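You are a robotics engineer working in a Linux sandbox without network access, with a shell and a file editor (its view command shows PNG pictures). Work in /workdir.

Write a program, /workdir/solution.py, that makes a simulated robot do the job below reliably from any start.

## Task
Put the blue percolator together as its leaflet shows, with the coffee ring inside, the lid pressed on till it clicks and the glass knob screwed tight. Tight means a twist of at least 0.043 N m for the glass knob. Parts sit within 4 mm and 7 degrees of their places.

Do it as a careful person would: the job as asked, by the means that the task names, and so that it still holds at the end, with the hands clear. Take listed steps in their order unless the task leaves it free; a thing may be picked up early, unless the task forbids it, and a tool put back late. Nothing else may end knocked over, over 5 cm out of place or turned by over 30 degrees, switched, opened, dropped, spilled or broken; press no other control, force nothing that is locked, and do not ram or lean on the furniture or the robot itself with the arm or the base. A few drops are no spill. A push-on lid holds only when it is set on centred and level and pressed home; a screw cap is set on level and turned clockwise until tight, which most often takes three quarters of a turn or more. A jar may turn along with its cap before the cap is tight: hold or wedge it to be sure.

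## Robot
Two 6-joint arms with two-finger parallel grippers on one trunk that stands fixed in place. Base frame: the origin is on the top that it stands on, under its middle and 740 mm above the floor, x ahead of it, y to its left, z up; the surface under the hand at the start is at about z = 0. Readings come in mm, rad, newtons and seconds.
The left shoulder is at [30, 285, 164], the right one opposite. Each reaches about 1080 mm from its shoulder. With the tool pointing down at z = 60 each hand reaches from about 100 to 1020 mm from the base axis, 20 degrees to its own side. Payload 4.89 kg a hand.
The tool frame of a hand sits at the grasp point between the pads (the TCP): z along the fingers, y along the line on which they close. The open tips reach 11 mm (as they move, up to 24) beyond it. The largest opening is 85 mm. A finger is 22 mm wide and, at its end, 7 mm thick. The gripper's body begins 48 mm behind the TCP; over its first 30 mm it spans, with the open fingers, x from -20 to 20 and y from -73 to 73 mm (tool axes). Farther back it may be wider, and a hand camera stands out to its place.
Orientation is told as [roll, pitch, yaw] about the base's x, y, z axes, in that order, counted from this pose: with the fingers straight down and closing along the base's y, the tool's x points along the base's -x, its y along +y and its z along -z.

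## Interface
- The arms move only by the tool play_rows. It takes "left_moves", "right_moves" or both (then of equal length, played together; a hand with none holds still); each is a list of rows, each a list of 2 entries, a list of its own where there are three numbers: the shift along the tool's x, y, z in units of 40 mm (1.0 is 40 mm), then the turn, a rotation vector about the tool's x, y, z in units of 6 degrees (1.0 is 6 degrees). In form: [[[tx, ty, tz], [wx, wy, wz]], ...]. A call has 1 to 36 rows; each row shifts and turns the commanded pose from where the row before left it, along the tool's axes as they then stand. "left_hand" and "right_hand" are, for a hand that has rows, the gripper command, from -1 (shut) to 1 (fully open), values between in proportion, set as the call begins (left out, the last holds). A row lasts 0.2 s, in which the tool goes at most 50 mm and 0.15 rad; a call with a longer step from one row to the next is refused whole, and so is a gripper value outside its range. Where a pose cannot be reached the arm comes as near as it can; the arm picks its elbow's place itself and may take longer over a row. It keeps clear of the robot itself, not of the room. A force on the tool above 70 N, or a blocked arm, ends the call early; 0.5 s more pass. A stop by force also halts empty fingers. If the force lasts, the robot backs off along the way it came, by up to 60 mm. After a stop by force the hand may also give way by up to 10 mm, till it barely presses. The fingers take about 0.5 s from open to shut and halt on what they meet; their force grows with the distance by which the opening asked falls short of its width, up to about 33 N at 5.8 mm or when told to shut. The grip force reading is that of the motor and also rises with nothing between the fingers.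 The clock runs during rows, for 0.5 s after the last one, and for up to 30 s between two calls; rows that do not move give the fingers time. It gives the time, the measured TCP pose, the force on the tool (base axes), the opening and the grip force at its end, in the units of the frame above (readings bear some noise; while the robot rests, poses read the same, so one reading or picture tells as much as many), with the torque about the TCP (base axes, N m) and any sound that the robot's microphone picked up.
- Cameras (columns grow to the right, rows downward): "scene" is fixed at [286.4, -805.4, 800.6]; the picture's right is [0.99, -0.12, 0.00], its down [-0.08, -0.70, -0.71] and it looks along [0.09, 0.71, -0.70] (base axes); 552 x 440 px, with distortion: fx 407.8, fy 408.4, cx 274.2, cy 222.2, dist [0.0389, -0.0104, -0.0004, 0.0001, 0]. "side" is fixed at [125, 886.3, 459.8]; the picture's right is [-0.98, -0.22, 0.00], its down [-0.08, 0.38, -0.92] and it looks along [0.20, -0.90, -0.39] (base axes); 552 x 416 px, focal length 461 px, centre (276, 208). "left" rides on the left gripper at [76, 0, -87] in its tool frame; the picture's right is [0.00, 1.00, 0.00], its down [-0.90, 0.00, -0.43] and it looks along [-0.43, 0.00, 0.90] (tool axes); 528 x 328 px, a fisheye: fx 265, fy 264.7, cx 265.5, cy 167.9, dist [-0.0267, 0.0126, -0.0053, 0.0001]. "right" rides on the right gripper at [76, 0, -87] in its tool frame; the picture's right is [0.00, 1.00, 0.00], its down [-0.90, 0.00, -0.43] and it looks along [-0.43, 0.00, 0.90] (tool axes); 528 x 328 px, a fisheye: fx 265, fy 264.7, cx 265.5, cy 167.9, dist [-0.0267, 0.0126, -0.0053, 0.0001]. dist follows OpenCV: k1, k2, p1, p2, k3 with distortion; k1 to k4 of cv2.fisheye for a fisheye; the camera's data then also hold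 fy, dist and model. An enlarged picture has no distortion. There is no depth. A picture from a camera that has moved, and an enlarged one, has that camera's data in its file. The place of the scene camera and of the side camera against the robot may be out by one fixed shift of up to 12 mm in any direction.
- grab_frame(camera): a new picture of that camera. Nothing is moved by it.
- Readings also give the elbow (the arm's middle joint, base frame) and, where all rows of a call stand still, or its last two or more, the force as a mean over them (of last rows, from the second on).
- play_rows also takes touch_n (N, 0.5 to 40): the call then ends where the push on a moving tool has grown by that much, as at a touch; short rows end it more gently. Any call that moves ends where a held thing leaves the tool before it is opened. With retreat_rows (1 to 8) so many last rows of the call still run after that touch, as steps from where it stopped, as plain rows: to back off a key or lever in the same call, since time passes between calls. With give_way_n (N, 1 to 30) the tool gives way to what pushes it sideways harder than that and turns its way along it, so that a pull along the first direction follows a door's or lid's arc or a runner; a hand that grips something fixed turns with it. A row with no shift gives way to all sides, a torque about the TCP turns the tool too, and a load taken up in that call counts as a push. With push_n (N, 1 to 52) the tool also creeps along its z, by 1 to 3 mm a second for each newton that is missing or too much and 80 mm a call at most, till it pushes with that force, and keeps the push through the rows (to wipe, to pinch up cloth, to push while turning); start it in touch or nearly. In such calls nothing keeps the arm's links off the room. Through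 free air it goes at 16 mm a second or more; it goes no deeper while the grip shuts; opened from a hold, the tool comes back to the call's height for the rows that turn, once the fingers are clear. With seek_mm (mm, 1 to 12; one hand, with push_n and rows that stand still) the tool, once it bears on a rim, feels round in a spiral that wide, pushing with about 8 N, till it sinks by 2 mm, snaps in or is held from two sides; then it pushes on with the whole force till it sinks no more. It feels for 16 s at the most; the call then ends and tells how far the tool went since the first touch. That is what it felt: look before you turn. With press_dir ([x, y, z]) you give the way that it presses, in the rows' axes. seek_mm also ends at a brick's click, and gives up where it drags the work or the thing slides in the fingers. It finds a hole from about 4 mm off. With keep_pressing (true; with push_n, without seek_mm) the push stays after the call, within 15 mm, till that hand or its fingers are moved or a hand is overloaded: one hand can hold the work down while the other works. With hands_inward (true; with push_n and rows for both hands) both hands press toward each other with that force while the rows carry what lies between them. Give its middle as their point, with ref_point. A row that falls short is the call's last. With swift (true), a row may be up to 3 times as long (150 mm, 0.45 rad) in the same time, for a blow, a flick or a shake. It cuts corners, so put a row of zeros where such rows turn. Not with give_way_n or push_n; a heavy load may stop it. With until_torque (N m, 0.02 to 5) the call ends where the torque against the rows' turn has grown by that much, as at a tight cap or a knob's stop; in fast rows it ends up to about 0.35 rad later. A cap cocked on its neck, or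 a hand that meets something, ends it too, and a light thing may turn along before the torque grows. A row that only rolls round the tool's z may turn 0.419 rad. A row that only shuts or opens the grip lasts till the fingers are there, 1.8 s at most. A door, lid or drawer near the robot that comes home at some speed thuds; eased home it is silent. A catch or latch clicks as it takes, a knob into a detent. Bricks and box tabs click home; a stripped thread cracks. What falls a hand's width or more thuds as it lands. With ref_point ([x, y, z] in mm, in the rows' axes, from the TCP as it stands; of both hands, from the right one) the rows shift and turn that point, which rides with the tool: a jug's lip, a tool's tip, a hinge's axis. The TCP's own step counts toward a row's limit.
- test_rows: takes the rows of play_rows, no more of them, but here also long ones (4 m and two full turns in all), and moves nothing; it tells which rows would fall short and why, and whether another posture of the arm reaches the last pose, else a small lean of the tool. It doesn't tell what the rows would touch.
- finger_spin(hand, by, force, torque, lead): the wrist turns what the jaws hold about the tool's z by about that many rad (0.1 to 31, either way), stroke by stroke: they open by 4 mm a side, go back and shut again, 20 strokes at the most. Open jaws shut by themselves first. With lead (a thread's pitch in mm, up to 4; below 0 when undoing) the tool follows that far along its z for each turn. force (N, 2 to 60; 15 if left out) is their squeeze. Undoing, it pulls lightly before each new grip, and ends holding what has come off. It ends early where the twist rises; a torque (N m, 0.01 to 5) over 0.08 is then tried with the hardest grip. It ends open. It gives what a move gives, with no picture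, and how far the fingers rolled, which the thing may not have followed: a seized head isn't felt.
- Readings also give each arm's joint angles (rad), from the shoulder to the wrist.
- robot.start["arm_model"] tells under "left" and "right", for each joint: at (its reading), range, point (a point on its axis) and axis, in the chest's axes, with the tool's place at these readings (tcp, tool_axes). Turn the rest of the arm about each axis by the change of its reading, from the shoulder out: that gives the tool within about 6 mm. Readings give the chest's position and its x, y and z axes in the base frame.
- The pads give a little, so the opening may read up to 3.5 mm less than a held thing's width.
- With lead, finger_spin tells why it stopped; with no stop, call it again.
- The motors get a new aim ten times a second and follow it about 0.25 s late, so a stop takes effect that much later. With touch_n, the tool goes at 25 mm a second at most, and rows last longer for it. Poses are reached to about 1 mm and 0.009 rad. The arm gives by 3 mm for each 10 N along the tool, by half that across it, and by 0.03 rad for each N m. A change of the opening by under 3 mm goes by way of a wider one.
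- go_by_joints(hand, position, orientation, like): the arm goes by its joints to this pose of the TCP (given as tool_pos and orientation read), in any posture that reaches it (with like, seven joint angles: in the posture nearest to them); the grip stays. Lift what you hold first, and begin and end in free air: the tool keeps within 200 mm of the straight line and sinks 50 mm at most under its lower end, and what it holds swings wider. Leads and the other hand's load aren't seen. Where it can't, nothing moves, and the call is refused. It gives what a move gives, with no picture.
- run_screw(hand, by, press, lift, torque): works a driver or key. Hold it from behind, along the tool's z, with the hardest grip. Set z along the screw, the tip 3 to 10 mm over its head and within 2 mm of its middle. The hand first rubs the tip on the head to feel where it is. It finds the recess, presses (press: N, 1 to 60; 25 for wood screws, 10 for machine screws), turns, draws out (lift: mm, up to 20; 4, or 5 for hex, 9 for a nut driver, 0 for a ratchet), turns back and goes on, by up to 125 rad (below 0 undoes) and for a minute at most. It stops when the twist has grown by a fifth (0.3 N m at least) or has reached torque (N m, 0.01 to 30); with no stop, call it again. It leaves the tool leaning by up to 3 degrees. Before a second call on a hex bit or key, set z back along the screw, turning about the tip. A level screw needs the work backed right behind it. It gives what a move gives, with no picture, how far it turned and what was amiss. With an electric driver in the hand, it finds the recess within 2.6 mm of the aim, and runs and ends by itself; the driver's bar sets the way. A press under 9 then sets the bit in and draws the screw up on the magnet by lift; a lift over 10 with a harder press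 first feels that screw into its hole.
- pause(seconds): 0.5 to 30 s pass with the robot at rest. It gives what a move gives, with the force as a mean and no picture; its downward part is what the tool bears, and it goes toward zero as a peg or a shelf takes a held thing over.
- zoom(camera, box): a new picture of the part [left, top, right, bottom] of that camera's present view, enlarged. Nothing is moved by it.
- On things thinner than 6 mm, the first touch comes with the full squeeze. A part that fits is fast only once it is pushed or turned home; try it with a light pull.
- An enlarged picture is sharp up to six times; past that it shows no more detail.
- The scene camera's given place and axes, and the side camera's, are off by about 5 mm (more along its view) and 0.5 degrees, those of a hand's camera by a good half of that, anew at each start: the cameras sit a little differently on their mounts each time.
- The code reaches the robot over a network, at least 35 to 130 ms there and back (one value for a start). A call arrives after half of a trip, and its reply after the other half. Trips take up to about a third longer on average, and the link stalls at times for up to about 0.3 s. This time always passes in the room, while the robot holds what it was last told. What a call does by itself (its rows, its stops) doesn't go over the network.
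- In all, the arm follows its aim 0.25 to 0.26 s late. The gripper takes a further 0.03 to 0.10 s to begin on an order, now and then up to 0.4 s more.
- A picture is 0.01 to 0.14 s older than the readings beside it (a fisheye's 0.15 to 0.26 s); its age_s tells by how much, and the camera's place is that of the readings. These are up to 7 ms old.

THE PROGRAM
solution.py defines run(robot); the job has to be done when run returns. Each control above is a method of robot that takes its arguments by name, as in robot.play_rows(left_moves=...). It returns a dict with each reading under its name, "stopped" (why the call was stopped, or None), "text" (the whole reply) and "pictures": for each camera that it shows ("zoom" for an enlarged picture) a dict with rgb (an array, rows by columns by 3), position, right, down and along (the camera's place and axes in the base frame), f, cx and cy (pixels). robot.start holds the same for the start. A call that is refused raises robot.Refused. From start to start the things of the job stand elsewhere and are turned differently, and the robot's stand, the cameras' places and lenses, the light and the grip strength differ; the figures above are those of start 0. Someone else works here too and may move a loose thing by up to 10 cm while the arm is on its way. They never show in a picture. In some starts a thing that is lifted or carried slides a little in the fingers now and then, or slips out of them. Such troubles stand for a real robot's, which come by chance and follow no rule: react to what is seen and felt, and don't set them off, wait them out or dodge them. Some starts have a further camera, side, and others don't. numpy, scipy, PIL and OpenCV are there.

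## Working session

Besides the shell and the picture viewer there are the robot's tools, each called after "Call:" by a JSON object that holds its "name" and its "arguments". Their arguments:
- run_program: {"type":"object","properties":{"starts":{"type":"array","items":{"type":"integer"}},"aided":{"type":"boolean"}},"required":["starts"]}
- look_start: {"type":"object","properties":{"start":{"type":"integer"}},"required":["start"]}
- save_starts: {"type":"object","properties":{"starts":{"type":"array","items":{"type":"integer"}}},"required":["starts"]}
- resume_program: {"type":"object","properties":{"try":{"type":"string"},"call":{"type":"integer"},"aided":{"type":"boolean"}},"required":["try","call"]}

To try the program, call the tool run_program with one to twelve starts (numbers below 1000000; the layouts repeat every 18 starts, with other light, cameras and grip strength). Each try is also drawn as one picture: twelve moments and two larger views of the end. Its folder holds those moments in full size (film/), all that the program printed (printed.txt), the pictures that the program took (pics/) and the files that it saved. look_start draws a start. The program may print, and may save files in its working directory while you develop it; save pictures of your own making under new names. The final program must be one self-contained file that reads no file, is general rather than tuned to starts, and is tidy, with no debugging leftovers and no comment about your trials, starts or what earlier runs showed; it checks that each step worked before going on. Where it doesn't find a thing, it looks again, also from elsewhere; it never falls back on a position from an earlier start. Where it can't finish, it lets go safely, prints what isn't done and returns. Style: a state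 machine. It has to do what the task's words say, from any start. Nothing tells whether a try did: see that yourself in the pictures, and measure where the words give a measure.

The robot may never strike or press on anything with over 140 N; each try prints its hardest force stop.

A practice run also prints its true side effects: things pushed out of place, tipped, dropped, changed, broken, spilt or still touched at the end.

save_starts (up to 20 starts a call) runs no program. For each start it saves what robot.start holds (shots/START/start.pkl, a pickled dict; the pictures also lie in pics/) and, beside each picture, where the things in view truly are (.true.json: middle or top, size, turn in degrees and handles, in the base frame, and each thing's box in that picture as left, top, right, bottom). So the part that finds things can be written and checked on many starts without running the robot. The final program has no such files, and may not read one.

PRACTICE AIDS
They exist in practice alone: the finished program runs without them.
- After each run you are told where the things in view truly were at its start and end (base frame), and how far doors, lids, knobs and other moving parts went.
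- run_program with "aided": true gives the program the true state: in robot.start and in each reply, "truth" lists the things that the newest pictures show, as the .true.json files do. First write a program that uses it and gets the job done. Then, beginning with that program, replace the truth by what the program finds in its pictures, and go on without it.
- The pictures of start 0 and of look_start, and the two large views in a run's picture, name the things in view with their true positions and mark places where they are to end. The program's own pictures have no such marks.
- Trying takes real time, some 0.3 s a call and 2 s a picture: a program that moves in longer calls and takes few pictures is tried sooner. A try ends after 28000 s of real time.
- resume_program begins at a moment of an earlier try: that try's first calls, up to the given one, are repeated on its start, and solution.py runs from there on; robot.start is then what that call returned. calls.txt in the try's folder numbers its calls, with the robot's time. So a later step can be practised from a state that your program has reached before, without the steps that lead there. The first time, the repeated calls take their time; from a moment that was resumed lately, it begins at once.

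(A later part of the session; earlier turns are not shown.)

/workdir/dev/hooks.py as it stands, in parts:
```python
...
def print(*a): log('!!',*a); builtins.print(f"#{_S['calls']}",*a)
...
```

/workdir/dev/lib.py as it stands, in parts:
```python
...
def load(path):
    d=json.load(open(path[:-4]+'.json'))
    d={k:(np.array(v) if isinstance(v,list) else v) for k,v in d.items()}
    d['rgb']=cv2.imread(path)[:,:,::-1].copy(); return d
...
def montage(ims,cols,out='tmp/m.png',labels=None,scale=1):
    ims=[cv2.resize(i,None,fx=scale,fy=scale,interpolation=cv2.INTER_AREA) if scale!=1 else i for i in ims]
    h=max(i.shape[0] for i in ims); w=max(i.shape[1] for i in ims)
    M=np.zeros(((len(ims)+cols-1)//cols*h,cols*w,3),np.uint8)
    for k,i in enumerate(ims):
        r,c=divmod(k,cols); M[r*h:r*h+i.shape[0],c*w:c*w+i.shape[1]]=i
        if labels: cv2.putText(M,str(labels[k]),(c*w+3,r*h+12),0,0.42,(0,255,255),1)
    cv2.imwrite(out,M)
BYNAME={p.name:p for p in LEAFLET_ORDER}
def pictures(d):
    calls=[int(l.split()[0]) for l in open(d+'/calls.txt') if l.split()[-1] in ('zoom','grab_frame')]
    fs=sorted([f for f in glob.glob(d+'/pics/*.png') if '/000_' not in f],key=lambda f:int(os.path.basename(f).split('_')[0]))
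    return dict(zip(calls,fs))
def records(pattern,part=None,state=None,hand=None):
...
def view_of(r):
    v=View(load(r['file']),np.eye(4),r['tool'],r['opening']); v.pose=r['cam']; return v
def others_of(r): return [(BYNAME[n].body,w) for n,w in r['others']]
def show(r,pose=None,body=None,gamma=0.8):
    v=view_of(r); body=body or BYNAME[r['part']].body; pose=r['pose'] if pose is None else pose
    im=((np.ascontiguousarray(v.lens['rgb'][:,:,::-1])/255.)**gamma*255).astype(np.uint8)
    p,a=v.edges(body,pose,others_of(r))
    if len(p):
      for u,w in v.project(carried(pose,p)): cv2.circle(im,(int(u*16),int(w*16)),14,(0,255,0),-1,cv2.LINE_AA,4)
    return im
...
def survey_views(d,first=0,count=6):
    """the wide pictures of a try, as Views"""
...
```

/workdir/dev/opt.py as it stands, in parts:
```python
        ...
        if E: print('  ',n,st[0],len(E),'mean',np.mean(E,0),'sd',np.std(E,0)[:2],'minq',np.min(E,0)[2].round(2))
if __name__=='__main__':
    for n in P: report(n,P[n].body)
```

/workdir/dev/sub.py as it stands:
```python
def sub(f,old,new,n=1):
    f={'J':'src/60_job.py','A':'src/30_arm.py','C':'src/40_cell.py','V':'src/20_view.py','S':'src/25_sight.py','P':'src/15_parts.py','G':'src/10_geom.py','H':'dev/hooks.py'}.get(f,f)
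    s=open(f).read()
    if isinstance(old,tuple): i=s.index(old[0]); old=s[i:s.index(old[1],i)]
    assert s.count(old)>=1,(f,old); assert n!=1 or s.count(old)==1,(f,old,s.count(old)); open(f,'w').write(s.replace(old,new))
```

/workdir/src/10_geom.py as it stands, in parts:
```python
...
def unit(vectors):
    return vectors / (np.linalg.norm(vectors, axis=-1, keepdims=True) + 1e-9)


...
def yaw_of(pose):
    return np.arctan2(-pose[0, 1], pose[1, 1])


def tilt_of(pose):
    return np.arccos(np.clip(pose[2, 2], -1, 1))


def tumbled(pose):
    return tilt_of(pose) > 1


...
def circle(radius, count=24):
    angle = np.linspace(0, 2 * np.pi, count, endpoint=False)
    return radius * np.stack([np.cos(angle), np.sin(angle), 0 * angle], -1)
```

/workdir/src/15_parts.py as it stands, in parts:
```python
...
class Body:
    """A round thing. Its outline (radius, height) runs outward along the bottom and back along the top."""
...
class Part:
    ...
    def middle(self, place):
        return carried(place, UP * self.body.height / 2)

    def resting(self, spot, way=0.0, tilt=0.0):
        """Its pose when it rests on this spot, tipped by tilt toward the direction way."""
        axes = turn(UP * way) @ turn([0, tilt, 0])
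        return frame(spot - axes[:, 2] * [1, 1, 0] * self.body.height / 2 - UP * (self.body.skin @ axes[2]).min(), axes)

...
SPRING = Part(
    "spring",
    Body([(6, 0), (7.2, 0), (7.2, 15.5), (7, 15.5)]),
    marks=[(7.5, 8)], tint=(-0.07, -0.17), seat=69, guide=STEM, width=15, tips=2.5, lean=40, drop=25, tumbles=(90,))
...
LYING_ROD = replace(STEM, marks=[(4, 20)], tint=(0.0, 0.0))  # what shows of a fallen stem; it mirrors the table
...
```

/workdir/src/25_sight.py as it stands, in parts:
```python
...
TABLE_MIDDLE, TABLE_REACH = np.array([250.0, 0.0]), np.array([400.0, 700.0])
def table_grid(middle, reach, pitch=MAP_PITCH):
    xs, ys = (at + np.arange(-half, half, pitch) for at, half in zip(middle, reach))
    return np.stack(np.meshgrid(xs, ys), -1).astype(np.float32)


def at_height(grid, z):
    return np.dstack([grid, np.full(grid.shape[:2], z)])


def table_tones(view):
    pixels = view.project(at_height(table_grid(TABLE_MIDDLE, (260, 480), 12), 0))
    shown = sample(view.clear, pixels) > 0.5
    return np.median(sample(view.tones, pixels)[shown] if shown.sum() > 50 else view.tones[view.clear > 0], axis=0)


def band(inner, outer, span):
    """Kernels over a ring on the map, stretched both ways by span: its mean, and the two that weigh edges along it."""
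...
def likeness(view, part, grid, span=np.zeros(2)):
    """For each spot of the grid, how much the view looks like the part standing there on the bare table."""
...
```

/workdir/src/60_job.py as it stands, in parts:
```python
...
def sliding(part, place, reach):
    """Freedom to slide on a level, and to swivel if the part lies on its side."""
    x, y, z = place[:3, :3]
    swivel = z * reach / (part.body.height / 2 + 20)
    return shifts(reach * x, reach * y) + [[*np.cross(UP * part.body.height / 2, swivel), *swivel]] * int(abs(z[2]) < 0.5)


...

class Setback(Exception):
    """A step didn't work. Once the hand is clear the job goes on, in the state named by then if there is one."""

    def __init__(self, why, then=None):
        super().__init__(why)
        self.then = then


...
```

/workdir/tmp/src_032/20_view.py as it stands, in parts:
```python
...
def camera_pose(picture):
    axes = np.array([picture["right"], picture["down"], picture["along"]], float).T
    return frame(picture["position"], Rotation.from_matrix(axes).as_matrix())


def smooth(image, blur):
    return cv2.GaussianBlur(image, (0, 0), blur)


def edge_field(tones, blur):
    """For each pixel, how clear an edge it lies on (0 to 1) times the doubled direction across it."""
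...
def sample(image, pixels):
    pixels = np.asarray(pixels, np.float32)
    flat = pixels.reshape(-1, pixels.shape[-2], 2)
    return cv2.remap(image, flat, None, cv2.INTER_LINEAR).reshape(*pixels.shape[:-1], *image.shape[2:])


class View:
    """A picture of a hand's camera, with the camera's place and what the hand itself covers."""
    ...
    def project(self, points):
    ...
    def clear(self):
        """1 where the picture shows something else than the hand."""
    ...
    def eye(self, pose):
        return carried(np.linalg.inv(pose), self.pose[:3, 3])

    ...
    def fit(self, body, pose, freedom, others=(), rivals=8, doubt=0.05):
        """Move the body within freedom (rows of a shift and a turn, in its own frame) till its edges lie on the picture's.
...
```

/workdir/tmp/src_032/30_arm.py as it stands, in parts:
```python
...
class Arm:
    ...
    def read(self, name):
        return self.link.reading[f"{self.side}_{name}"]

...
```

```bash
cd /workdir && for s in 54 56 62; do echo == $s; grep -E "any |tipped|!!|true \[.*tilt (103|90|88|130)|lean" runs/033_start$s/log.txt | grep -v "pot \[" | cut -c1-170 | head -70; done
```

```text
== 54
    left lean 0 roll 0.0
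!! pump stem tipped [273. 294.   0.] -> [276.0, 267.0, 22.0] tilt 103 
    pump stem [284. 232.] [0.37, 0.33, 0.31] true [276. 267. -46.] tilt 103 
    left lean 0 roll 0.2
   #88 any pump stem {0: 0, 103: 0.34} -> None true [276.0, 267.0, 22.0] 103 -141.0
    left lean 0 roll 0.2
   #91 any pump stem {0: 0.03, 103: 0.31} -> None true [276.0, 267.0, 22.0] 103 -141.0
    left lean 0 roll -0.1
   #94 any pump stem {0: 0, 103: 0.09} -> None true [276.0, 267.0, 22.0] 103 -141.0
    pump stem [280. 262.] [0.35, 0.33, 0.32] true [276. 267. -46.] tilt 103 
    left lean 0 roll -0.2
   #125 any pump stem {0: 0, 103: 0.31} -> None true [276.0, 267.0, 22.0] 103 -141.0
    left lean 0 roll -0.2
   #128 any pump stem {0: 0.02, 103: 0.18} -> None true [276.0, 267.0, 22.0] 103 -141.0
    left lean 10 roll -0.3
   #131 any pump stem {0: 0.03, 103: 0.17} -> None true [276.0, 267.0, 22.0] 103 -141.0
    left lean -10 roll 2.5
   #136 any pump stem {0: 0.08, 103: 0.16} -> None true [276.0, 267.0, 22.0] 103 -141.0
    pump stem [284. 236.] [0.38, 0.34, 0.31] true [276. 267. -46.] tilt 103 
    left lean 0 roll 0.2
   #161 any pump stem {0: 0, 103: 0.31} -> None true [276.0, 267.0, 22.0] 103 -141.0
    pump stem None [] true [276. 267. -46.] tilt 103 
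!! GIVE UP pump stem it isn't to be found where a hand can take it [276.0, 267.0, 22.0] 103
    left lean 0 roll -0.1
!! spring tipped [287. 128.   0.] -> [292.0, 124.0, 7.0] tilt 90 
    spring [288. 124.] [0.39, 0.27, 0.24] true [292. 124.  -3.] tilt 90 
    left lean 0 roll -0.2
   #209 any spring {0: 0.28, 90: 0.48} -> ([291.2, 124.8, 7.2], 90, 51) true [292.0, 124.0, 7.0] 90 52.0
!! spring, find: it has tumbled
    left lean 50 roll 0.9
   #214 any spring {90: 0.44, 0: 0.26} -> ([292.8, 124.2, 7.2], 90, -38) true [292.0, 124.0, 7.0] 90 52.0
!! spring, find: it has tumbled
    left lean 50 roll -0.1
   #219 any spring {90: 0.47, 0: 0.24} -> ([292.7, 124.2, 7.2], 90, -40) true [292.0, 124.0, 7.0] 90 52.0
    left lean 0 roll -0.5
   #238 any spring {0: 0.62, 90: 0.32} -> ([290.6, 123.5, 7.8], 0, 0) true [291.0, 123.0, 8.0] 0 112.0
!!   holds spring true tilt 1 after 3 setbacks
!! spring tipped [205. 215.   0.] -> [222.0, 232.0, 7.0] tilt 90 
    spring [222. 230.] [0.38, 0.25, 0.22] true [222. 232.  -3.] tilt 90 
    left lean 0 roll -0.2
   #282 any spring {0: 0.26, 90: 0.41} -> None true [222.0, 232.0, 7.0] 90 64.0
    spring [220. 232.] [0.45, 0.28, 0.23] true [222. 232.  -3.] tilt 90 
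    left lean 10 roll 0.0
   #340 any spring {0: 0.2, 90: 0.4} -> None true [222.0, 232.0, 7.0] 90 64.0
    spring [222. 232.] [0.35, 0.23, 0.21] true [222. 232.  -3.] tilt 90 
    left lean 0 roll -0.2
   #365 any spring {0: 0.26, 90: 0.42} -> None true [222.0, 232.0, 7.0] 90 64.0
    spring None [] true [222. 232.  -3.] tilt 90 
!! GIVE UP spring it isn't to be found where a hand can take it [222.0, 232.0, 7.0] 90
    left lean 0 roll -0.5
!! glass knob, approach: the arm fell short
    left lean 0 roll -0.3
!! glass knob, approach: the arm fell short
    left lean 0 roll 1.0
!! glass knob tipped [340. 294.   0.] -> [361.0, 308.0, 20.0] tilt 130 
    glass knob [358. 306.] [0.43, 0.09, 0.09] true [361. 308.  -9.] tilt 130 
    left lean 0 roll 0.2
   #439 any glass knob {0: 0.31, 88: 0.31, 180: 0.2} -> None true [361.0, 308.0, 20.0] 130 -85.0
    glass knob [358. 306.] [0.47, 0.1, 0.1] true [361. 308.  -9.] tilt 130 
    left lean 0 roll 0.2
   #470 any glass knob {0: 0.32, 88: 0.3, 180: 0.2} -> None true [361.0, 308.0, 20.0] 130 -85.0
    glass knob [358. 306.] [0.45, 0.1, 0.1] true [361. 308.  -9.] tilt 130 
    left lean 0 roll 0.2
   #495 any glass knob {0: 0.31, 88: 0.29, 180: 0.21} -> None true [361.0, 308.0, 20.0] 130 -85.0
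    glass knob None [] true [361. 308.  -9.] tilt 130 
!! GIVE UP glass knob it isn't to be found where a hand can take it [361.0, 308.0, 20.0] 130
== 56
    left lean 0 roll -2.6
    left lean 0 roll 0.1
!! pump stem tipped [217. 144.   0.] -> [236.0, 175.0, 22.0] tilt 103 
    pump stem [254. 172.] [0.37, 0.34, 0.32] true [236. 175. -51.] tilt 103 
    left lean 0 roll 0.2
   #95 any pump stem {0: 0.03, 103: 0.49} -> ([235.3, 174.0, 21.7], 103, 17) true [236.0, 175.0, 22.0] 103 -60.0
!! pump stem, find: it has tumbled
    left lean 50 roll 0.4
   #100 any pump stem {103: 0.5, 0: 0.07} -> ([234.8, 173.6, 21.7], 103, 17) true [236.0, 175.0, 22.0] 103 -60.0
    left lean 0 roll 0.4
   #118 any pump stem {0: 0.7, 103: 0.16} -> ([297.8, 433.9, 79.5], 0, 75) true [298.0, 435.0, 80.0] 0 -60.0
!!   holds pump stem true tilt 0 after 2 setbacks
!! pump stem tipped [221.  67.   0.] -> [250.0, 80.0, 22.0] tilt 103 
    pump stem [262.  90.] [0.36, 0.34, 0.32] true [250.  80. -39.] tilt 103 
    left lean 0 roll 0.1
   #162 any pump stem {0: 0.01, 103: 0.37} -> None true [250.0, 80.0, 22.0] 103 -30.0
    pump stem [256.  80.] [0.35, 0.33, 0.31] true [250.  80. -39.] tilt 103 
    left lean 0 roll 0.2
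   #193 any pump stem {0: 0.05, 103: 0.38} -> None true [250.0, 80.0, 22.0] 103 -30.0
    left lean 10 roll 0.1
   #196 any pump stem {0: 0.05, 103: 0.2} -> None true [250.0, 80.0, 22.0] 103 -30.0
    pump stem [274. 112.] [0.35, 0.32, 0.32] true [250.  80. -39.] tilt 103 
    left lean 0 roll -0.2
   #221 any pump stem {0: 0.02, 103: 0.13} -> None true [250.0, 80.0, 22.0] 103 -30.0
    left lean 0 roll -0.2
   #224 any pump stem {0: 0.04, 103: 0.15} -> None true [250.0, 80.0, 22.0] 103 -30.0
    pump stem None [] true [250.  80. -39.] tilt 103 
!! GIVE UP pump stem it isn't to be found where a hand can take it [250.0, 80.0, 22.0] 103
    left lean 0 roll 0.0
!! spring tipped [383.  17.   0.] -> [368.0, 35.0, 7.0] tilt 90 
    spring [368.  36.] [0.41, 0.31, 0.3] true [368.  35.  -3.] tilt 90 
    left lean 0 roll -1.0
   #272 any spring {0: 0.21, 90: 0.4} -> None true [368.0, 35.0, 7.0] 90 144.0
    spring [366.  36.] [0.43, 0.28, 0.23] true [368.  35.  -3.] tilt 90 
    left lean 0 roll 0.6
   #303 any spring {0: 0.21, 90: 0.39} -> None true [368.0, 35.0, 7.0] 90 144.0
    spring [366.  36.] [0.27, 0.26, 0.25] true [368.  35.  -3.] tilt 90 
    left lean 0 roll -0.9
   #328 any spring {0: 0.21, 90: 0.42} -> None true [368.0, 35.0, 7.0] 90 144.0
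    spring None [] true [368.  35.  -3.] tilt 90 
!! GIVE UP spring it isn't to be found where a hand can take it [368.0, 35.0, 7.0] 90
    left lean 0 roll 1.2
!! glass knob tipped [252. 155.   0.] -> [256.0, 164.0, 17.0] tilt 88 
    glass knob [252. 162.] [0.43, 0.11, 0.09] true [256. 164.  -8.] tilt 88 
    left lean 0 roll 0.2
   #375 any glass knob {0: 0.21, 88: 0.36, 180: 0.18} -> None true [256.0, 164.0, 17.0] 88 157.0
    glass knob [254. 162.] [0.44, 0.11, 0.1] true [256. 164.  -8.] tilt 88 
    left lean 0 roll 0.2
   #406 any glass knob {0: 0.21, 88: 0.36, 180: 0.19} -> None true [256.0, 164.0, 17.0] 88 157.0
    glass knob [254. 162.] [0.39, 0.09, 0.09] true [256. 164.  -8.] tilt 88 
    left lean 0 roll 0.2
   #431 any glass knob {0: 0.22, 88: 0.37, 180: 0.19} -> None true [256.0, 164.0, 17.0] 88 157.0
    glass knob None [] true [256. 164.  -8.] tilt 88 
!! GIVE UP glass knob it isn't to be found where a hand can take it [256.0, 164.0, 17.0] 88
== 62
    left lean 0 roll 0.1
!! pump stem, approach: it isn't where it was
    left lean 0 roll -0.2
    left lean 0 roll 0.1
!! pump stem tipped [243. 178.   0.] -> [264.0, 197.0, 22.0] tilt 103 
    pump stem [542.  68.] [0.33, 0.32, 0.32] true [264. 197. -48.] tilt 103 
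    left lean 0 roll 0.1
   #105 any pump stem {0: 0.09, 103: 0.16} -> None true [264.0, 197.0, 22.0] 103 127.0
    left lean 0 roll 0.2
   #108 any pump stem {0: 0.08, 103: 0.23} -> None true [264.0, 197.0, 22.0] 103 127.0
    pump stem [276. 216.] [0.33, 0.31, 0.3] true [264. 197. -48.] tilt 103 
    left lean 0 roll -0.2
   #139 any pump stem {0: 0.01, 103: 0.26} -> None true [264.0, 197.0, 22.0] 103 127.0
    left lean 0 roll -0.2
   #142 any pump stem {0: 0.07, 103: 0.23} -> None true [264.0, 197.0, 22.0] 103 127.0
    pump stem [542.  78.] [0.37, 0.34, 0.34] true [264. 197. -48.] tilt 103 
    left lean 0 roll -0.1
   #167 any pump stem {0: 0.08, 103: 0.19} -> None true [264.0, 197.0, 22.0] 103 127.0
    left lean 0 roll -0.2
   #170 any pump stem {0: 0.11, 103: 0.25} -> None true [264.0, 197.0, 22.0] 103 127.0
    pump stem None [] true [264. 197. -48.] tilt 103 
!! GIVE UP pump stem it isn't to be found where a hand can take it [264.0, 197.0, 22.0] 103
    left lean 0 roll -1.1
!! spring tipped [382. 290.   0.] -> [417.0, 276.0, 7.0] tilt 90 
    spring [416. 272.] [0.32, 0.29, 0.28] true [417. 276.  -3.] tilt 90 
    left lean 0 roll -0.2
   #222 any spring {0: 0.28, 90: 0.45} -> ([418.3, 278.5, 7.2], 90, 71) true [417.0, 276.0, 7.0] 90 -27.0
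!! spring, find: it has tumbled
    left lean 50 roll 0.8
   #227 any spring {90: 0.4, 0: 0.29} -> None true [417.0, 276.0, 7.0] 90 -27.0
    spring [418. 276.] [0.3, 0.27, 0.22] true [417. 276.  -3.] tilt 90 
    left lean 0 roll 0.3
   #258 any spring {0: 0.21, 90: 0.41} -> None true [417.0, 276.0, 7.0] 90 -27.0
    spring [418. 276.] [0.3, 0.25, 0.22] true [417. 276.  -3.] tilt 90 
    left lean 0 roll 0.3
   #283 any spring {0: 0.21, 90: 0.4} -> None true [417.0, 276.0, 7.0] 90 -27.0
    spring None [] true [417. 276.  -3.] tilt 90 
!! GIVE UP spring it isn't to be found where a hand can take it [417.0, 276.0, 7.0] 90
    right lean 0 roll -0.1
!! glass knob tipped [ 425. -109.    0.] -> [414.0, -107.0, 17.0] tilt 88 
    glass knob [ 410. -108.] [0.44, 0.12, 0.11] true [ 414. -107.   -7.] tilt 88 
    right lean 0 roll -0.2
   #354 any glass knob {0: 0.28, 88: 0.39, 180: 0.18} -> None true [414.0, -107.0, 17.0] 88 90.0
    glass knob [ 412. -108.] [0.43, 0.11, 0.1] true [ 414. -107.   -7.] tilt 88 
    right lean 0 roll -0.2
   #385 any glass knob {0: 0.28, 88: 0.39, 180: 0.18} -> None true [414.0, -107.0, 17.0] 88 90.0
    glass knob [ 410. -108.] [0.4, 0.1, 0.09] true [ 414. -107.   -7.] tilt 88 
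    right lean 0 roll -0.2
   #410 any glass knob {0: 0.28, 88: 0.4, 180: 0.18} -> None true [414.0, -107.0, 17.0] 88 90.0
    glass knob None [] true [ 414. -107.   -7.] tilt 88 
!! GIVE UP glass knob it isn't to be found where a hand can take it [414.0, -107.0, 17.0] 88
```

```bash
cd /workdir && cat > dev/t32.py <<'E'
from lib import *
def any_fit(r,part,spot=None):
    v=view_of(r); last=r['place']; spot=part.middle(last)*[1,1,0] if spot is None else spot
    poses=[part.resting(spot,way,tilt) for tilt in np.radians([0,*part.tumbles]) for way in np.radians(np.arange(0,360,20) if np.sin(tilt)>.5 else [0])]
    return [v.fit(part.body,p,sliding(part,p,8+part.body.height/10),others_of(r)) for p in poses]
src=open('src/60_job.py').read(); exec(src[:src.index('class Setback')])
if __name__=='__main__':
    ims=[];lab=[]
    want={'033_start54':(88,209,214,439),'033_start56':(95,162,272,375),'033_start62':(139,222,227,354)}
    for r in records('033_*',state=['any']):
        if r['call'] in want[r['run']]:
            part=BYNAME[r['part']]; f=any_fit(r,part,np.array([*r['thing']['centre'][:2],0])); p,q=max(f,key=lambda x:x[1])
            im=show(r,p); ims.append(cv2.resize(im,None,fx=380/im.shape[1],fy=380/im.shape[1])); lab.append(f"{r['run'][-2:]} {r['call']} q{q:.2f} t{np.degrees(tilt_of(p)):.0f} w{np.degrees(yaw_of(p)):.0f}")
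    montage(ims,4,labels=lab)
E
cd dev && python3 t32.py
```

```text
(no output)
```

View /workdir/tmp/m.png

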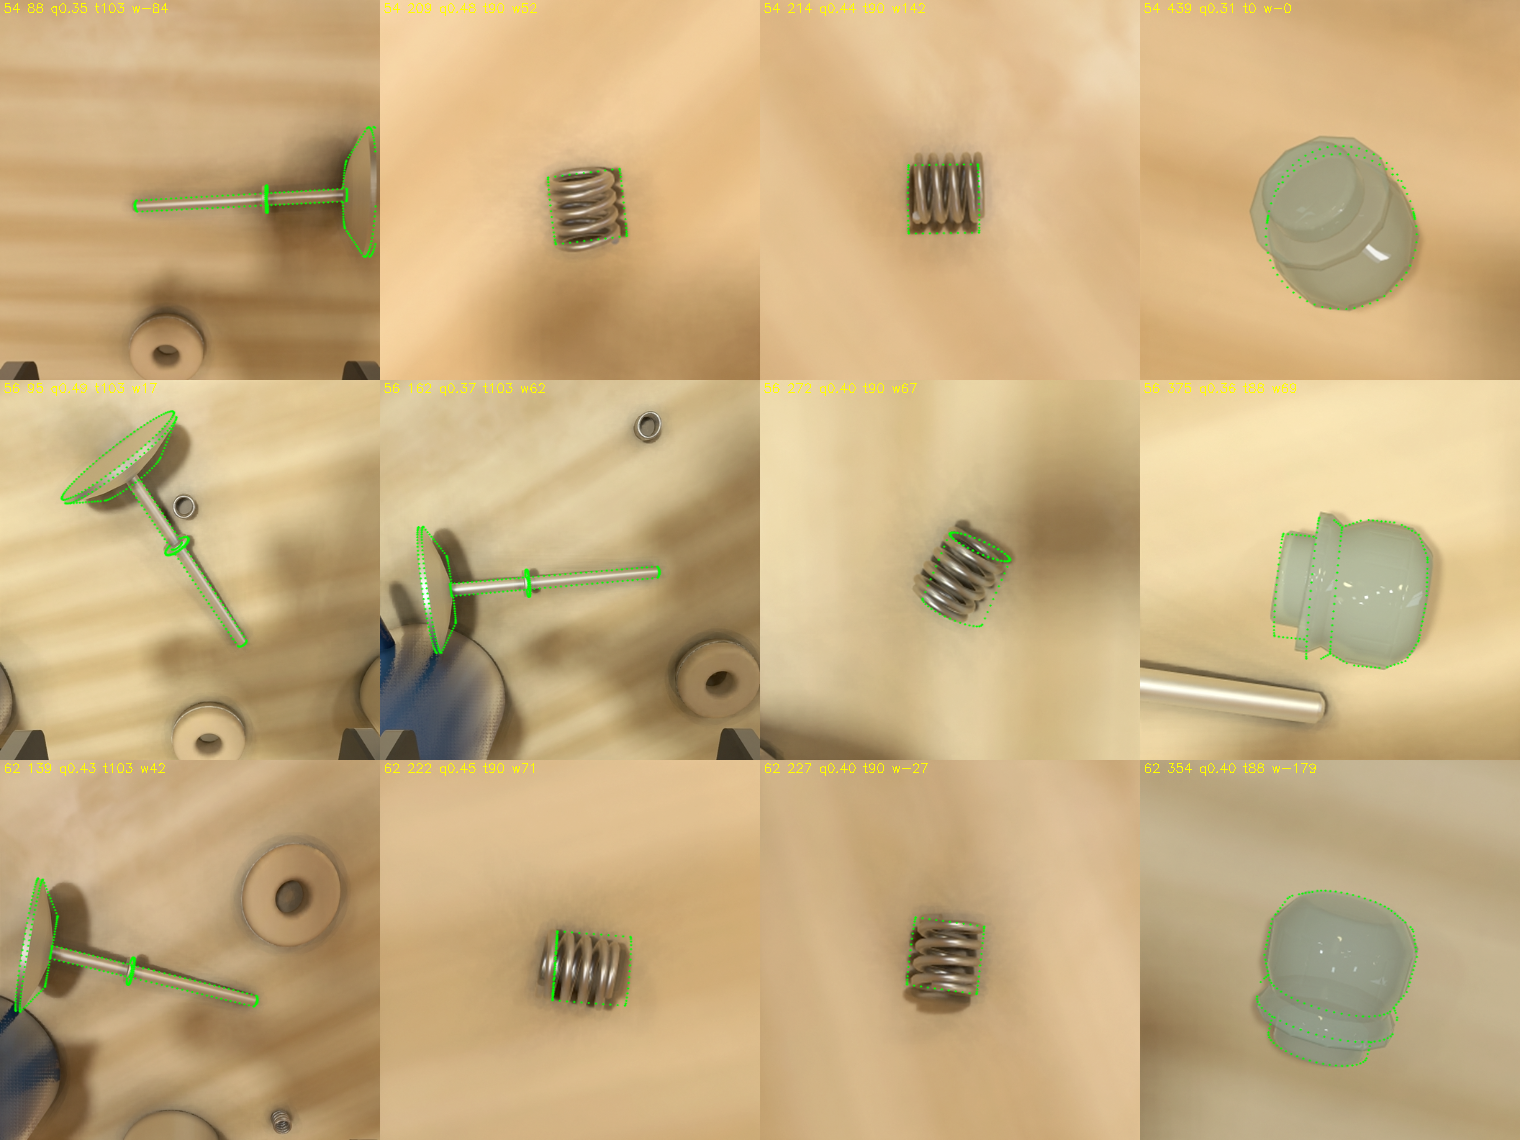

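```bash
cd /workdir && cat > dev/t33.py <<'E'
from t32 import *
import dataclasses
def saw(r1,r2,n,inner=6,top=15.5):
    z=np.linspace(0,top,2*n+1); return Body([(inner,0)]+[(r1 if k%2 else r2,zz) for k,zz in enumerate(z)]+[(inner,top)])
def rings(n,r=7.2,top=15.5):
    o=[(6,0),(r,0)]
    for z in np.linspace(0,top,n+2)[1:-1]: o+=[(r,z),(r-.03,z+.01)]
    return Body(o+[(r,top),(7,top)])
models={'old':SPRING.body,'saw5':saw(7.5,6.3,5),'rings3':rings(3),'rings2':rings(2),'rings4':rings(4)}
R=[r for r in records('033_*',part='spring',state=['any'])]
for name,b in models.items():
    part=dataclasses.replace(SPRING,body=b); out=[]
    for r in R:
        f=any_fit(r,part); p,q=max(f,key=lambda x:x[1]); way=np.degrees(yaw_of(p))
        other=max(qq for pp,qq in f if abs(pp[:3,2]@p[:3,2])<.7)
        e=np.linalg.norm(part.middle(p)[:2]-r['thing']['centre'][:2])
        out.append(f"{q:.2f}/{other:.2f} {'up' if not tumbled(p) else int(way%180)} e{e:.1f}")
    print(name,' | '.join(out))
print([(r['run'][-2:],r['call'],r['thing']['tilt'],r['thing']['yaw']%90) for r in R])
E
cd dev && time python3 t33.py
```

```text
old 0.48/0.42 51 e1.2 | 0.44/0.31 141 e0.9 | 0.47/0.46 53 e1.3 | 0.62/0.32 up e0.6 | 0.41/0.35 156 e1.2 | 0.40/0.34 64 e0.2 | 0.42/0.34 156 e1.3 | 0.40/0.23 67 e2.2 | 0.39/0.22 54 e0.5 | 0.42/0.25 67 e2.1 | 0.45/0.28 70 e2.8 | 0.40/0.30 152 e2.1 | 0.41/0.27 64 e4.6 | 0.40/0.27 63 e4.5
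saw5 0.37/0.23 142 e1.2 | 0.33/0.18 122 e3.2 | 0.37/0.24 147 e0.3 | 0.57/0.16 up e0.6 | 0.35/0.20 154 e0.6 | 0.37/0.18 155 e0.6 | 0.34/0.20 154 e0.4 | 0.38/0.19 60 e1.0 | 0.36/0.17 58 e1.6 | 0.38/0.20 60 e0.8 | 0.30/0.16 80 e4.8 | 0.35/0.26 66 e3.1 | 0.38/0.18 60 e1.2 | 0.38/0.19 60 e1.1
rings3 0.36/0.24 147 e2.5 | 0.35/0.26 148 e1.9 | 0.41/0.27 147 e0.9 | 0.52/0.19 up e0.5 | 0.37/0.22 157 e3.2 | 0.38/0.17 157 e3.5 | 0.37/0.21 158 e3.4 | 0.39/0.22 56 e4.2 | 0.39/0.24 60 e1.0 | 0.41/0.22 57 e4.1 | 0.37/0.31 61 e5.4 | 0.35/0.33 68 e1.7 | 0.45/0.23 63 e1.3 | 0.46/0.20 67 e1.6
rings2 0.37/0.26 144 e1.0 | 0.37/0.26 134 e1.2 | 0.42/0.27 140 e0.9 | 0.52/0.20 up e0.8 | 0.36/0.23 156 e1.3 | 0.35/0.18 159 e3.3 | 0.36/0.23 156 e1.4 | 0.38/0.22 50 e1.4 | 0.37/0.22 53 e0.5 | 0.37/0.20 50 e1.5 | 0.39/0.31 63 e0.7 | 0.37/0.31 67 e2.4 | 0.38/0.22 65 e6.9 | 0.40/0.21 67 e1.1
rings4 0.36/0.24 143 e0.9 | 0.34/0.27 141 e2.0 | 0.41/0.26 142 e0.6 | 0.51/0.18 up e0.6 | 0.34/0.21 155 e1.5 | 0.34/0.16 158 e1.8 | 0.35/0.20 155 e1.6 | 0.35/0.23 52 e1.2 | 0.33/0.24 55 e0.3 | 0.35/0.23 52 e1.3 | 0.35/0.31 63 e0.7 | 0.33/0.33 up e5.1 | 0.36/0.23 62 e1.3 | 0.37/0.21 63 e1.0
[('54', 209, 90, 52.0), ('54', 214, 90, 52.0), ('54', 219, 90, 52.0), ('54', 238, 0, 22.0), ('54', 282, 90, 64.0), ('54', 340, 90, 64.0), ('54', 365, 90, 64.0), ('56', 272, 90, 54.0), ('56', 303, 90, 54.0), ('56', 328, 90, 54.0), ('62', 222, 90, 63.0), ('62', 227, 90, 63.0), ('62', 258, 90, 63.0), ('62', 283, 90, 63.0)]
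real	5m2.034s
user	4m56.249s
sys	0m19.818s
```

```bash
cd /workdir && cat > dev/t34.py <<'E'
from lib import *
cases=[('033_start54',63,88,(276,267)),('033_start56',70,95,(236,175)),('033_start56',137,162,(250,80)),('033_start62',80,105,(264,197)),('033_start62',108,139,(264,197)),('033_start62',142,167,(264,197))]
def views_between(d,a,b):
    survey_views('runs/'+d,0,1); import lib
    out=[]
    for c,f in sorted(pictures('runs/'+d).items()):
        if a<c<b and 'zoom' not in f: p=load(f); out.append(View(p,np.eye(4),camera_pose(p)@np.linalg.inv(lib.MOUNT),85.0))
    return out
if __name__=='__main__':
  ims=[]
  for d,a,b,t in cases:
    views=views_between(d,a,b); t0=time.time(); grid=table_grid(TABLE_MIDDLE,TABLE_REACH)
    maps=[np.max([likeness(v,LYING_ROD,grid,s) for s in circle(68,48)[:24,:2]],0) for v in views]
    maps=[smooth(cv2.dilate(m,np.ones((5,5),np.uint8)),1.0) for m in maps]; S=np.sort(maps,0)[-2:].mean(0)
    ims.append(cv2.applyColorMap(np.clip(S.T*600,0,255).astype(np.uint8),cv2.COLORMAP_JET)); out=[]
    for k in range(5):
        sp=grid[np.unravel_index(S.argmax(),S.shape)]; out.append((round(float(S.max()),2),sp.tolist())); S[np.linalg.norm(grid-sp,axis=-1)<50]=0
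    print(d,len(views),t,out,round(time.time()-t0))
  montage(ims,2)
E
cd dev && python3 t34.py
```

```text
033_start54 6 (276, 267) [(0.34, [288.0, 210.0]), (0.32, [-6.0, -404.0]), (0.3, [276.0, 284.0]), (0.29, [108.0, 474.0]), (0.28, [-10.0, 410.0])] 29
033_start56 6 (236, 175) [(0.33, [-14.0, 400.0]), (0.32, [-2.0, -400.0]), (0.31, [240.0, 170.0]), (0.31, [486.0, 566.0]), (0.3, [172.0, 564.0])] 40
033_start56 6 (250, 80) [(0.33, [-14.0, 400.0]), (0.32, [262.0, 92.0]), (0.32, [-4.0, -404.0]), (0.31, [494.0, 566.0]), (0.29, [20.0, -360.0])] 48
033_start62 6 (264, 197) [(0.33, [544.0, 58.0]), (0.32, [544.0, 108.0]), (0.31, [544.0, 8.0]), (0.31, [-6.0, -422.0]), (0.29, [-10.0, 408.0])] 45
033_start62 8 (264, 197) [(0.3, [-4.0, -422.0]), (0.29, [542.0, 114.0]), (0.29, [236.0, 568.0]), (0.29, [176.0, 560.0]), (0.29, [272.0, 204.0])] 60
033_start62 6 (264, 197) [(0.37, [544.0, 90.0]), (0.32, [-12.0, -452.0]), (0.32, [544.0, 40.0]), (0.31, [544.0, 140.0]), (0.3, [-8.0, 412.0])] 40
```

View /workdir/tmp/m.png

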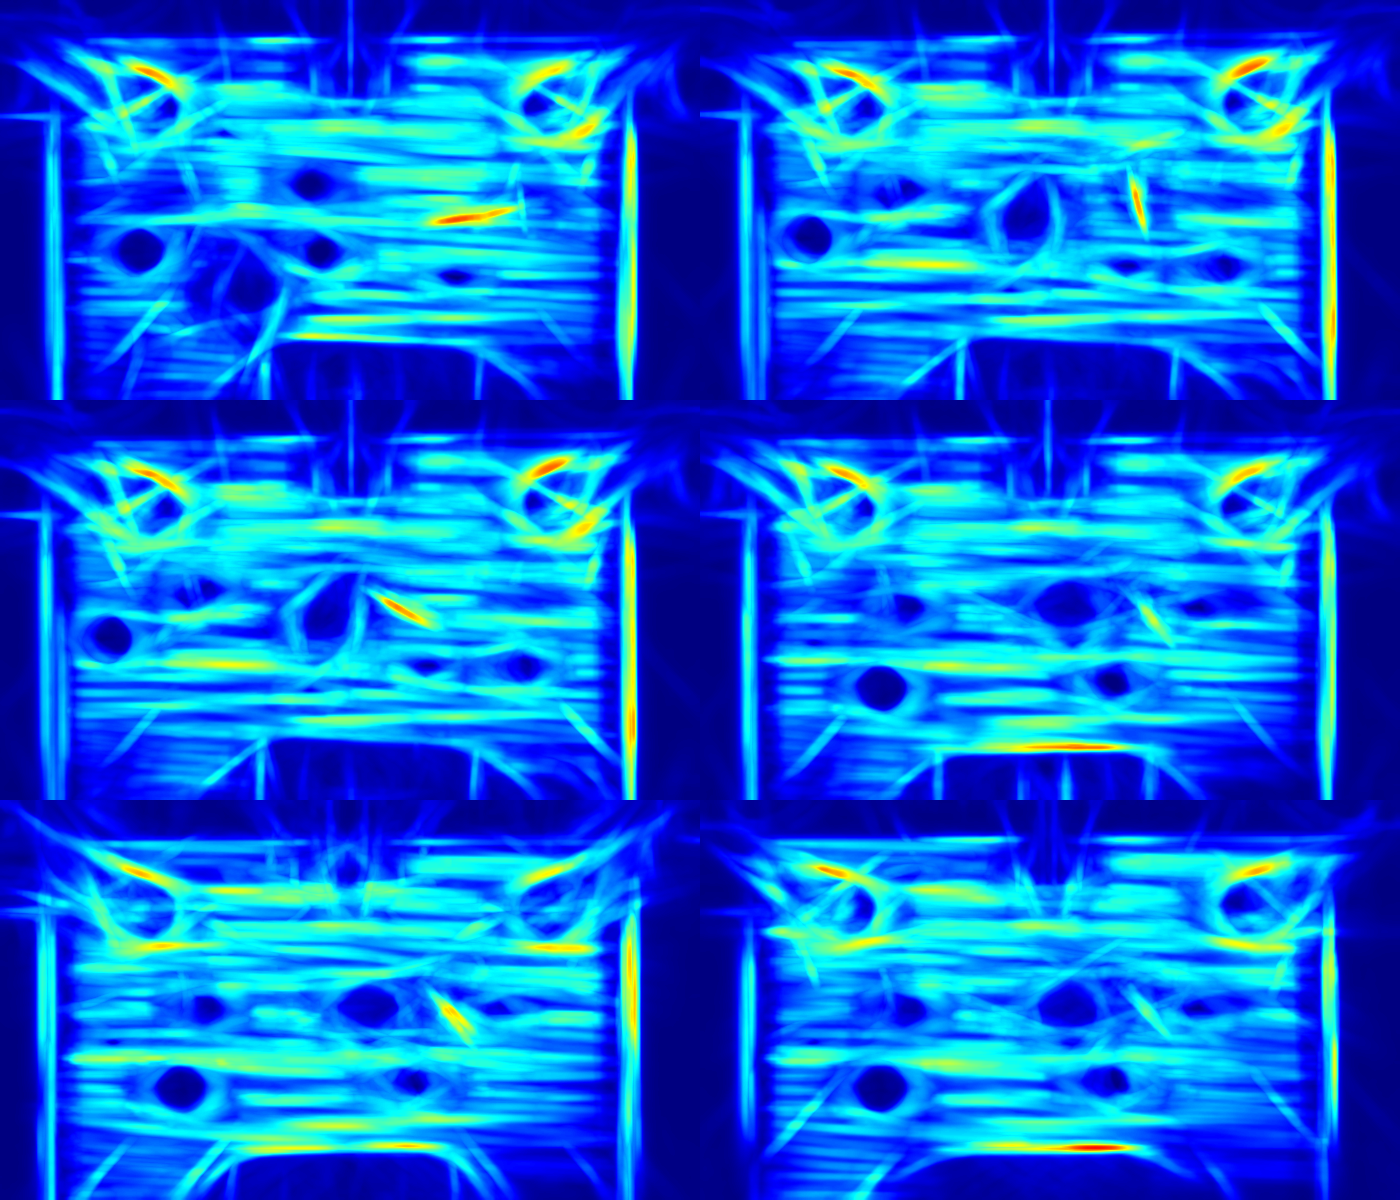

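```bash
cd /workdir && cat > dev/t35.py <<'E'
from t34 import *
def rod(view,grid,floor,power,side,spanlen=62,z=20):
    pixels=view.project(at_height(grid,z)); tones,clear=sample(view.tones,pixels),sample(view.clear,pixels)
    fine=tones-smooth(tones,2.5)
    field=edge_field(fine*floor,0.8)*clear[...,None]
    tint=(tones-table_tones(view))[...,1:]
    bare=(np.exp(-0.5*(smooth(tint,1.0)**2).sum(-1)/0.17**2)*np.clip(1-np.linalg.norm(field,axis=-1),0,1)*clear).astype(np.float32)
    best=0
    for span in circle(spanlen,48)[:24,:2]:
        k=[x.astype(np.float32) for x in band(-9,5,span)]; n=unit(span[::-1]*[1,-1]); d=np.array([n[0]**2-n[1]**2,2*n[0]*n[1]],np.float32)
        along=cv2.filter2D(field@d,-1,k[0]); b=cv2.filter2D(bare,-1,k[0])
        sh=lambda s: cv2.warpAffine(b,np.float32([[1,0,s*n[0]/2],[0,1,s*n[1]/2]]),b.shape[::-1])
        best=np.maximum(best,along.clip(0)*np.minimum(sh(side),sh(-side))**power)
    return best
ims=[]
for d,a,b,t in cases:
    views=views_between(d,a,b); t0=time.time(); grid=table_grid(TABLE_MIDDLE,TABLE_REACH)
    maps=[rod(v,grid,float(sys.argv[1]),1,18) for v in views]
    maps=[smooth(cv2.dilate(m,np.ones((5,5),np.uint8)),1.0) for m in maps]; S=np.sort(maps,0)[-2:].mean(0)
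    ims.append(cv2.applyColorMap(np.clip(S.T*600,0,255).astype(np.uint8),cv2.COLORMAP_JET)); out=[]
    for k in range(4):
        sp=grid[np.unravel_index(S.argmax(),S.shape)]; out.append((round(float(S.max()),2),sp.tolist())); S[np.linalg.norm(grid-sp,axis=-1)<50]=0
    print(d,len(views),t,out,round(time.time()-t0))
montage(ims,2)
E
cd dev && python3 t35.py 1.0
```

```text
033_start54 6 (276, 267) [(0.43, [274.0, 252.0]), (0.34, [282.0, 202.0]), (0.33, [272.0, 302.0]), (0.26, [-22.0, -440.0])] 10
033_start56 6 (236, 175) [(0.38, [244.0, 180.0]), (0.29, [66.0, -446.0]), (0.29, [294.0, 190.0]), (0.25, [-18.0, -444.0])] 10
033_start56 6 (250, 80) [(0.44, [250.0, 86.0]), (0.32, [278.0, 128.0]), (0.28, [68.0, -446.0]), (0.25, [-18.0, -440.0])] 11
033_start62 6 (264, 197) [(0.36, [272.0, 198.0]), (0.28, [-12.0, -506.0]), (0.27, [312.0, 228.0]), (0.26, [74.0, -466.0])] 10
033_start62 8 (264, 197) [(0.43, [274.0, 198.0]), (0.32, [312.0, 232.0]), (0.28, [-36.0, -476.0]), (0.27, [-38.0, 468.0])] 14
033_start62 6 (264, 197) [(0.37, [274.0, 198.0]), (0.28, [310.0, 234.0]), (0.28, [-24.0, 466.0]), (0.28, [-16.0, -470.0])] 11
```

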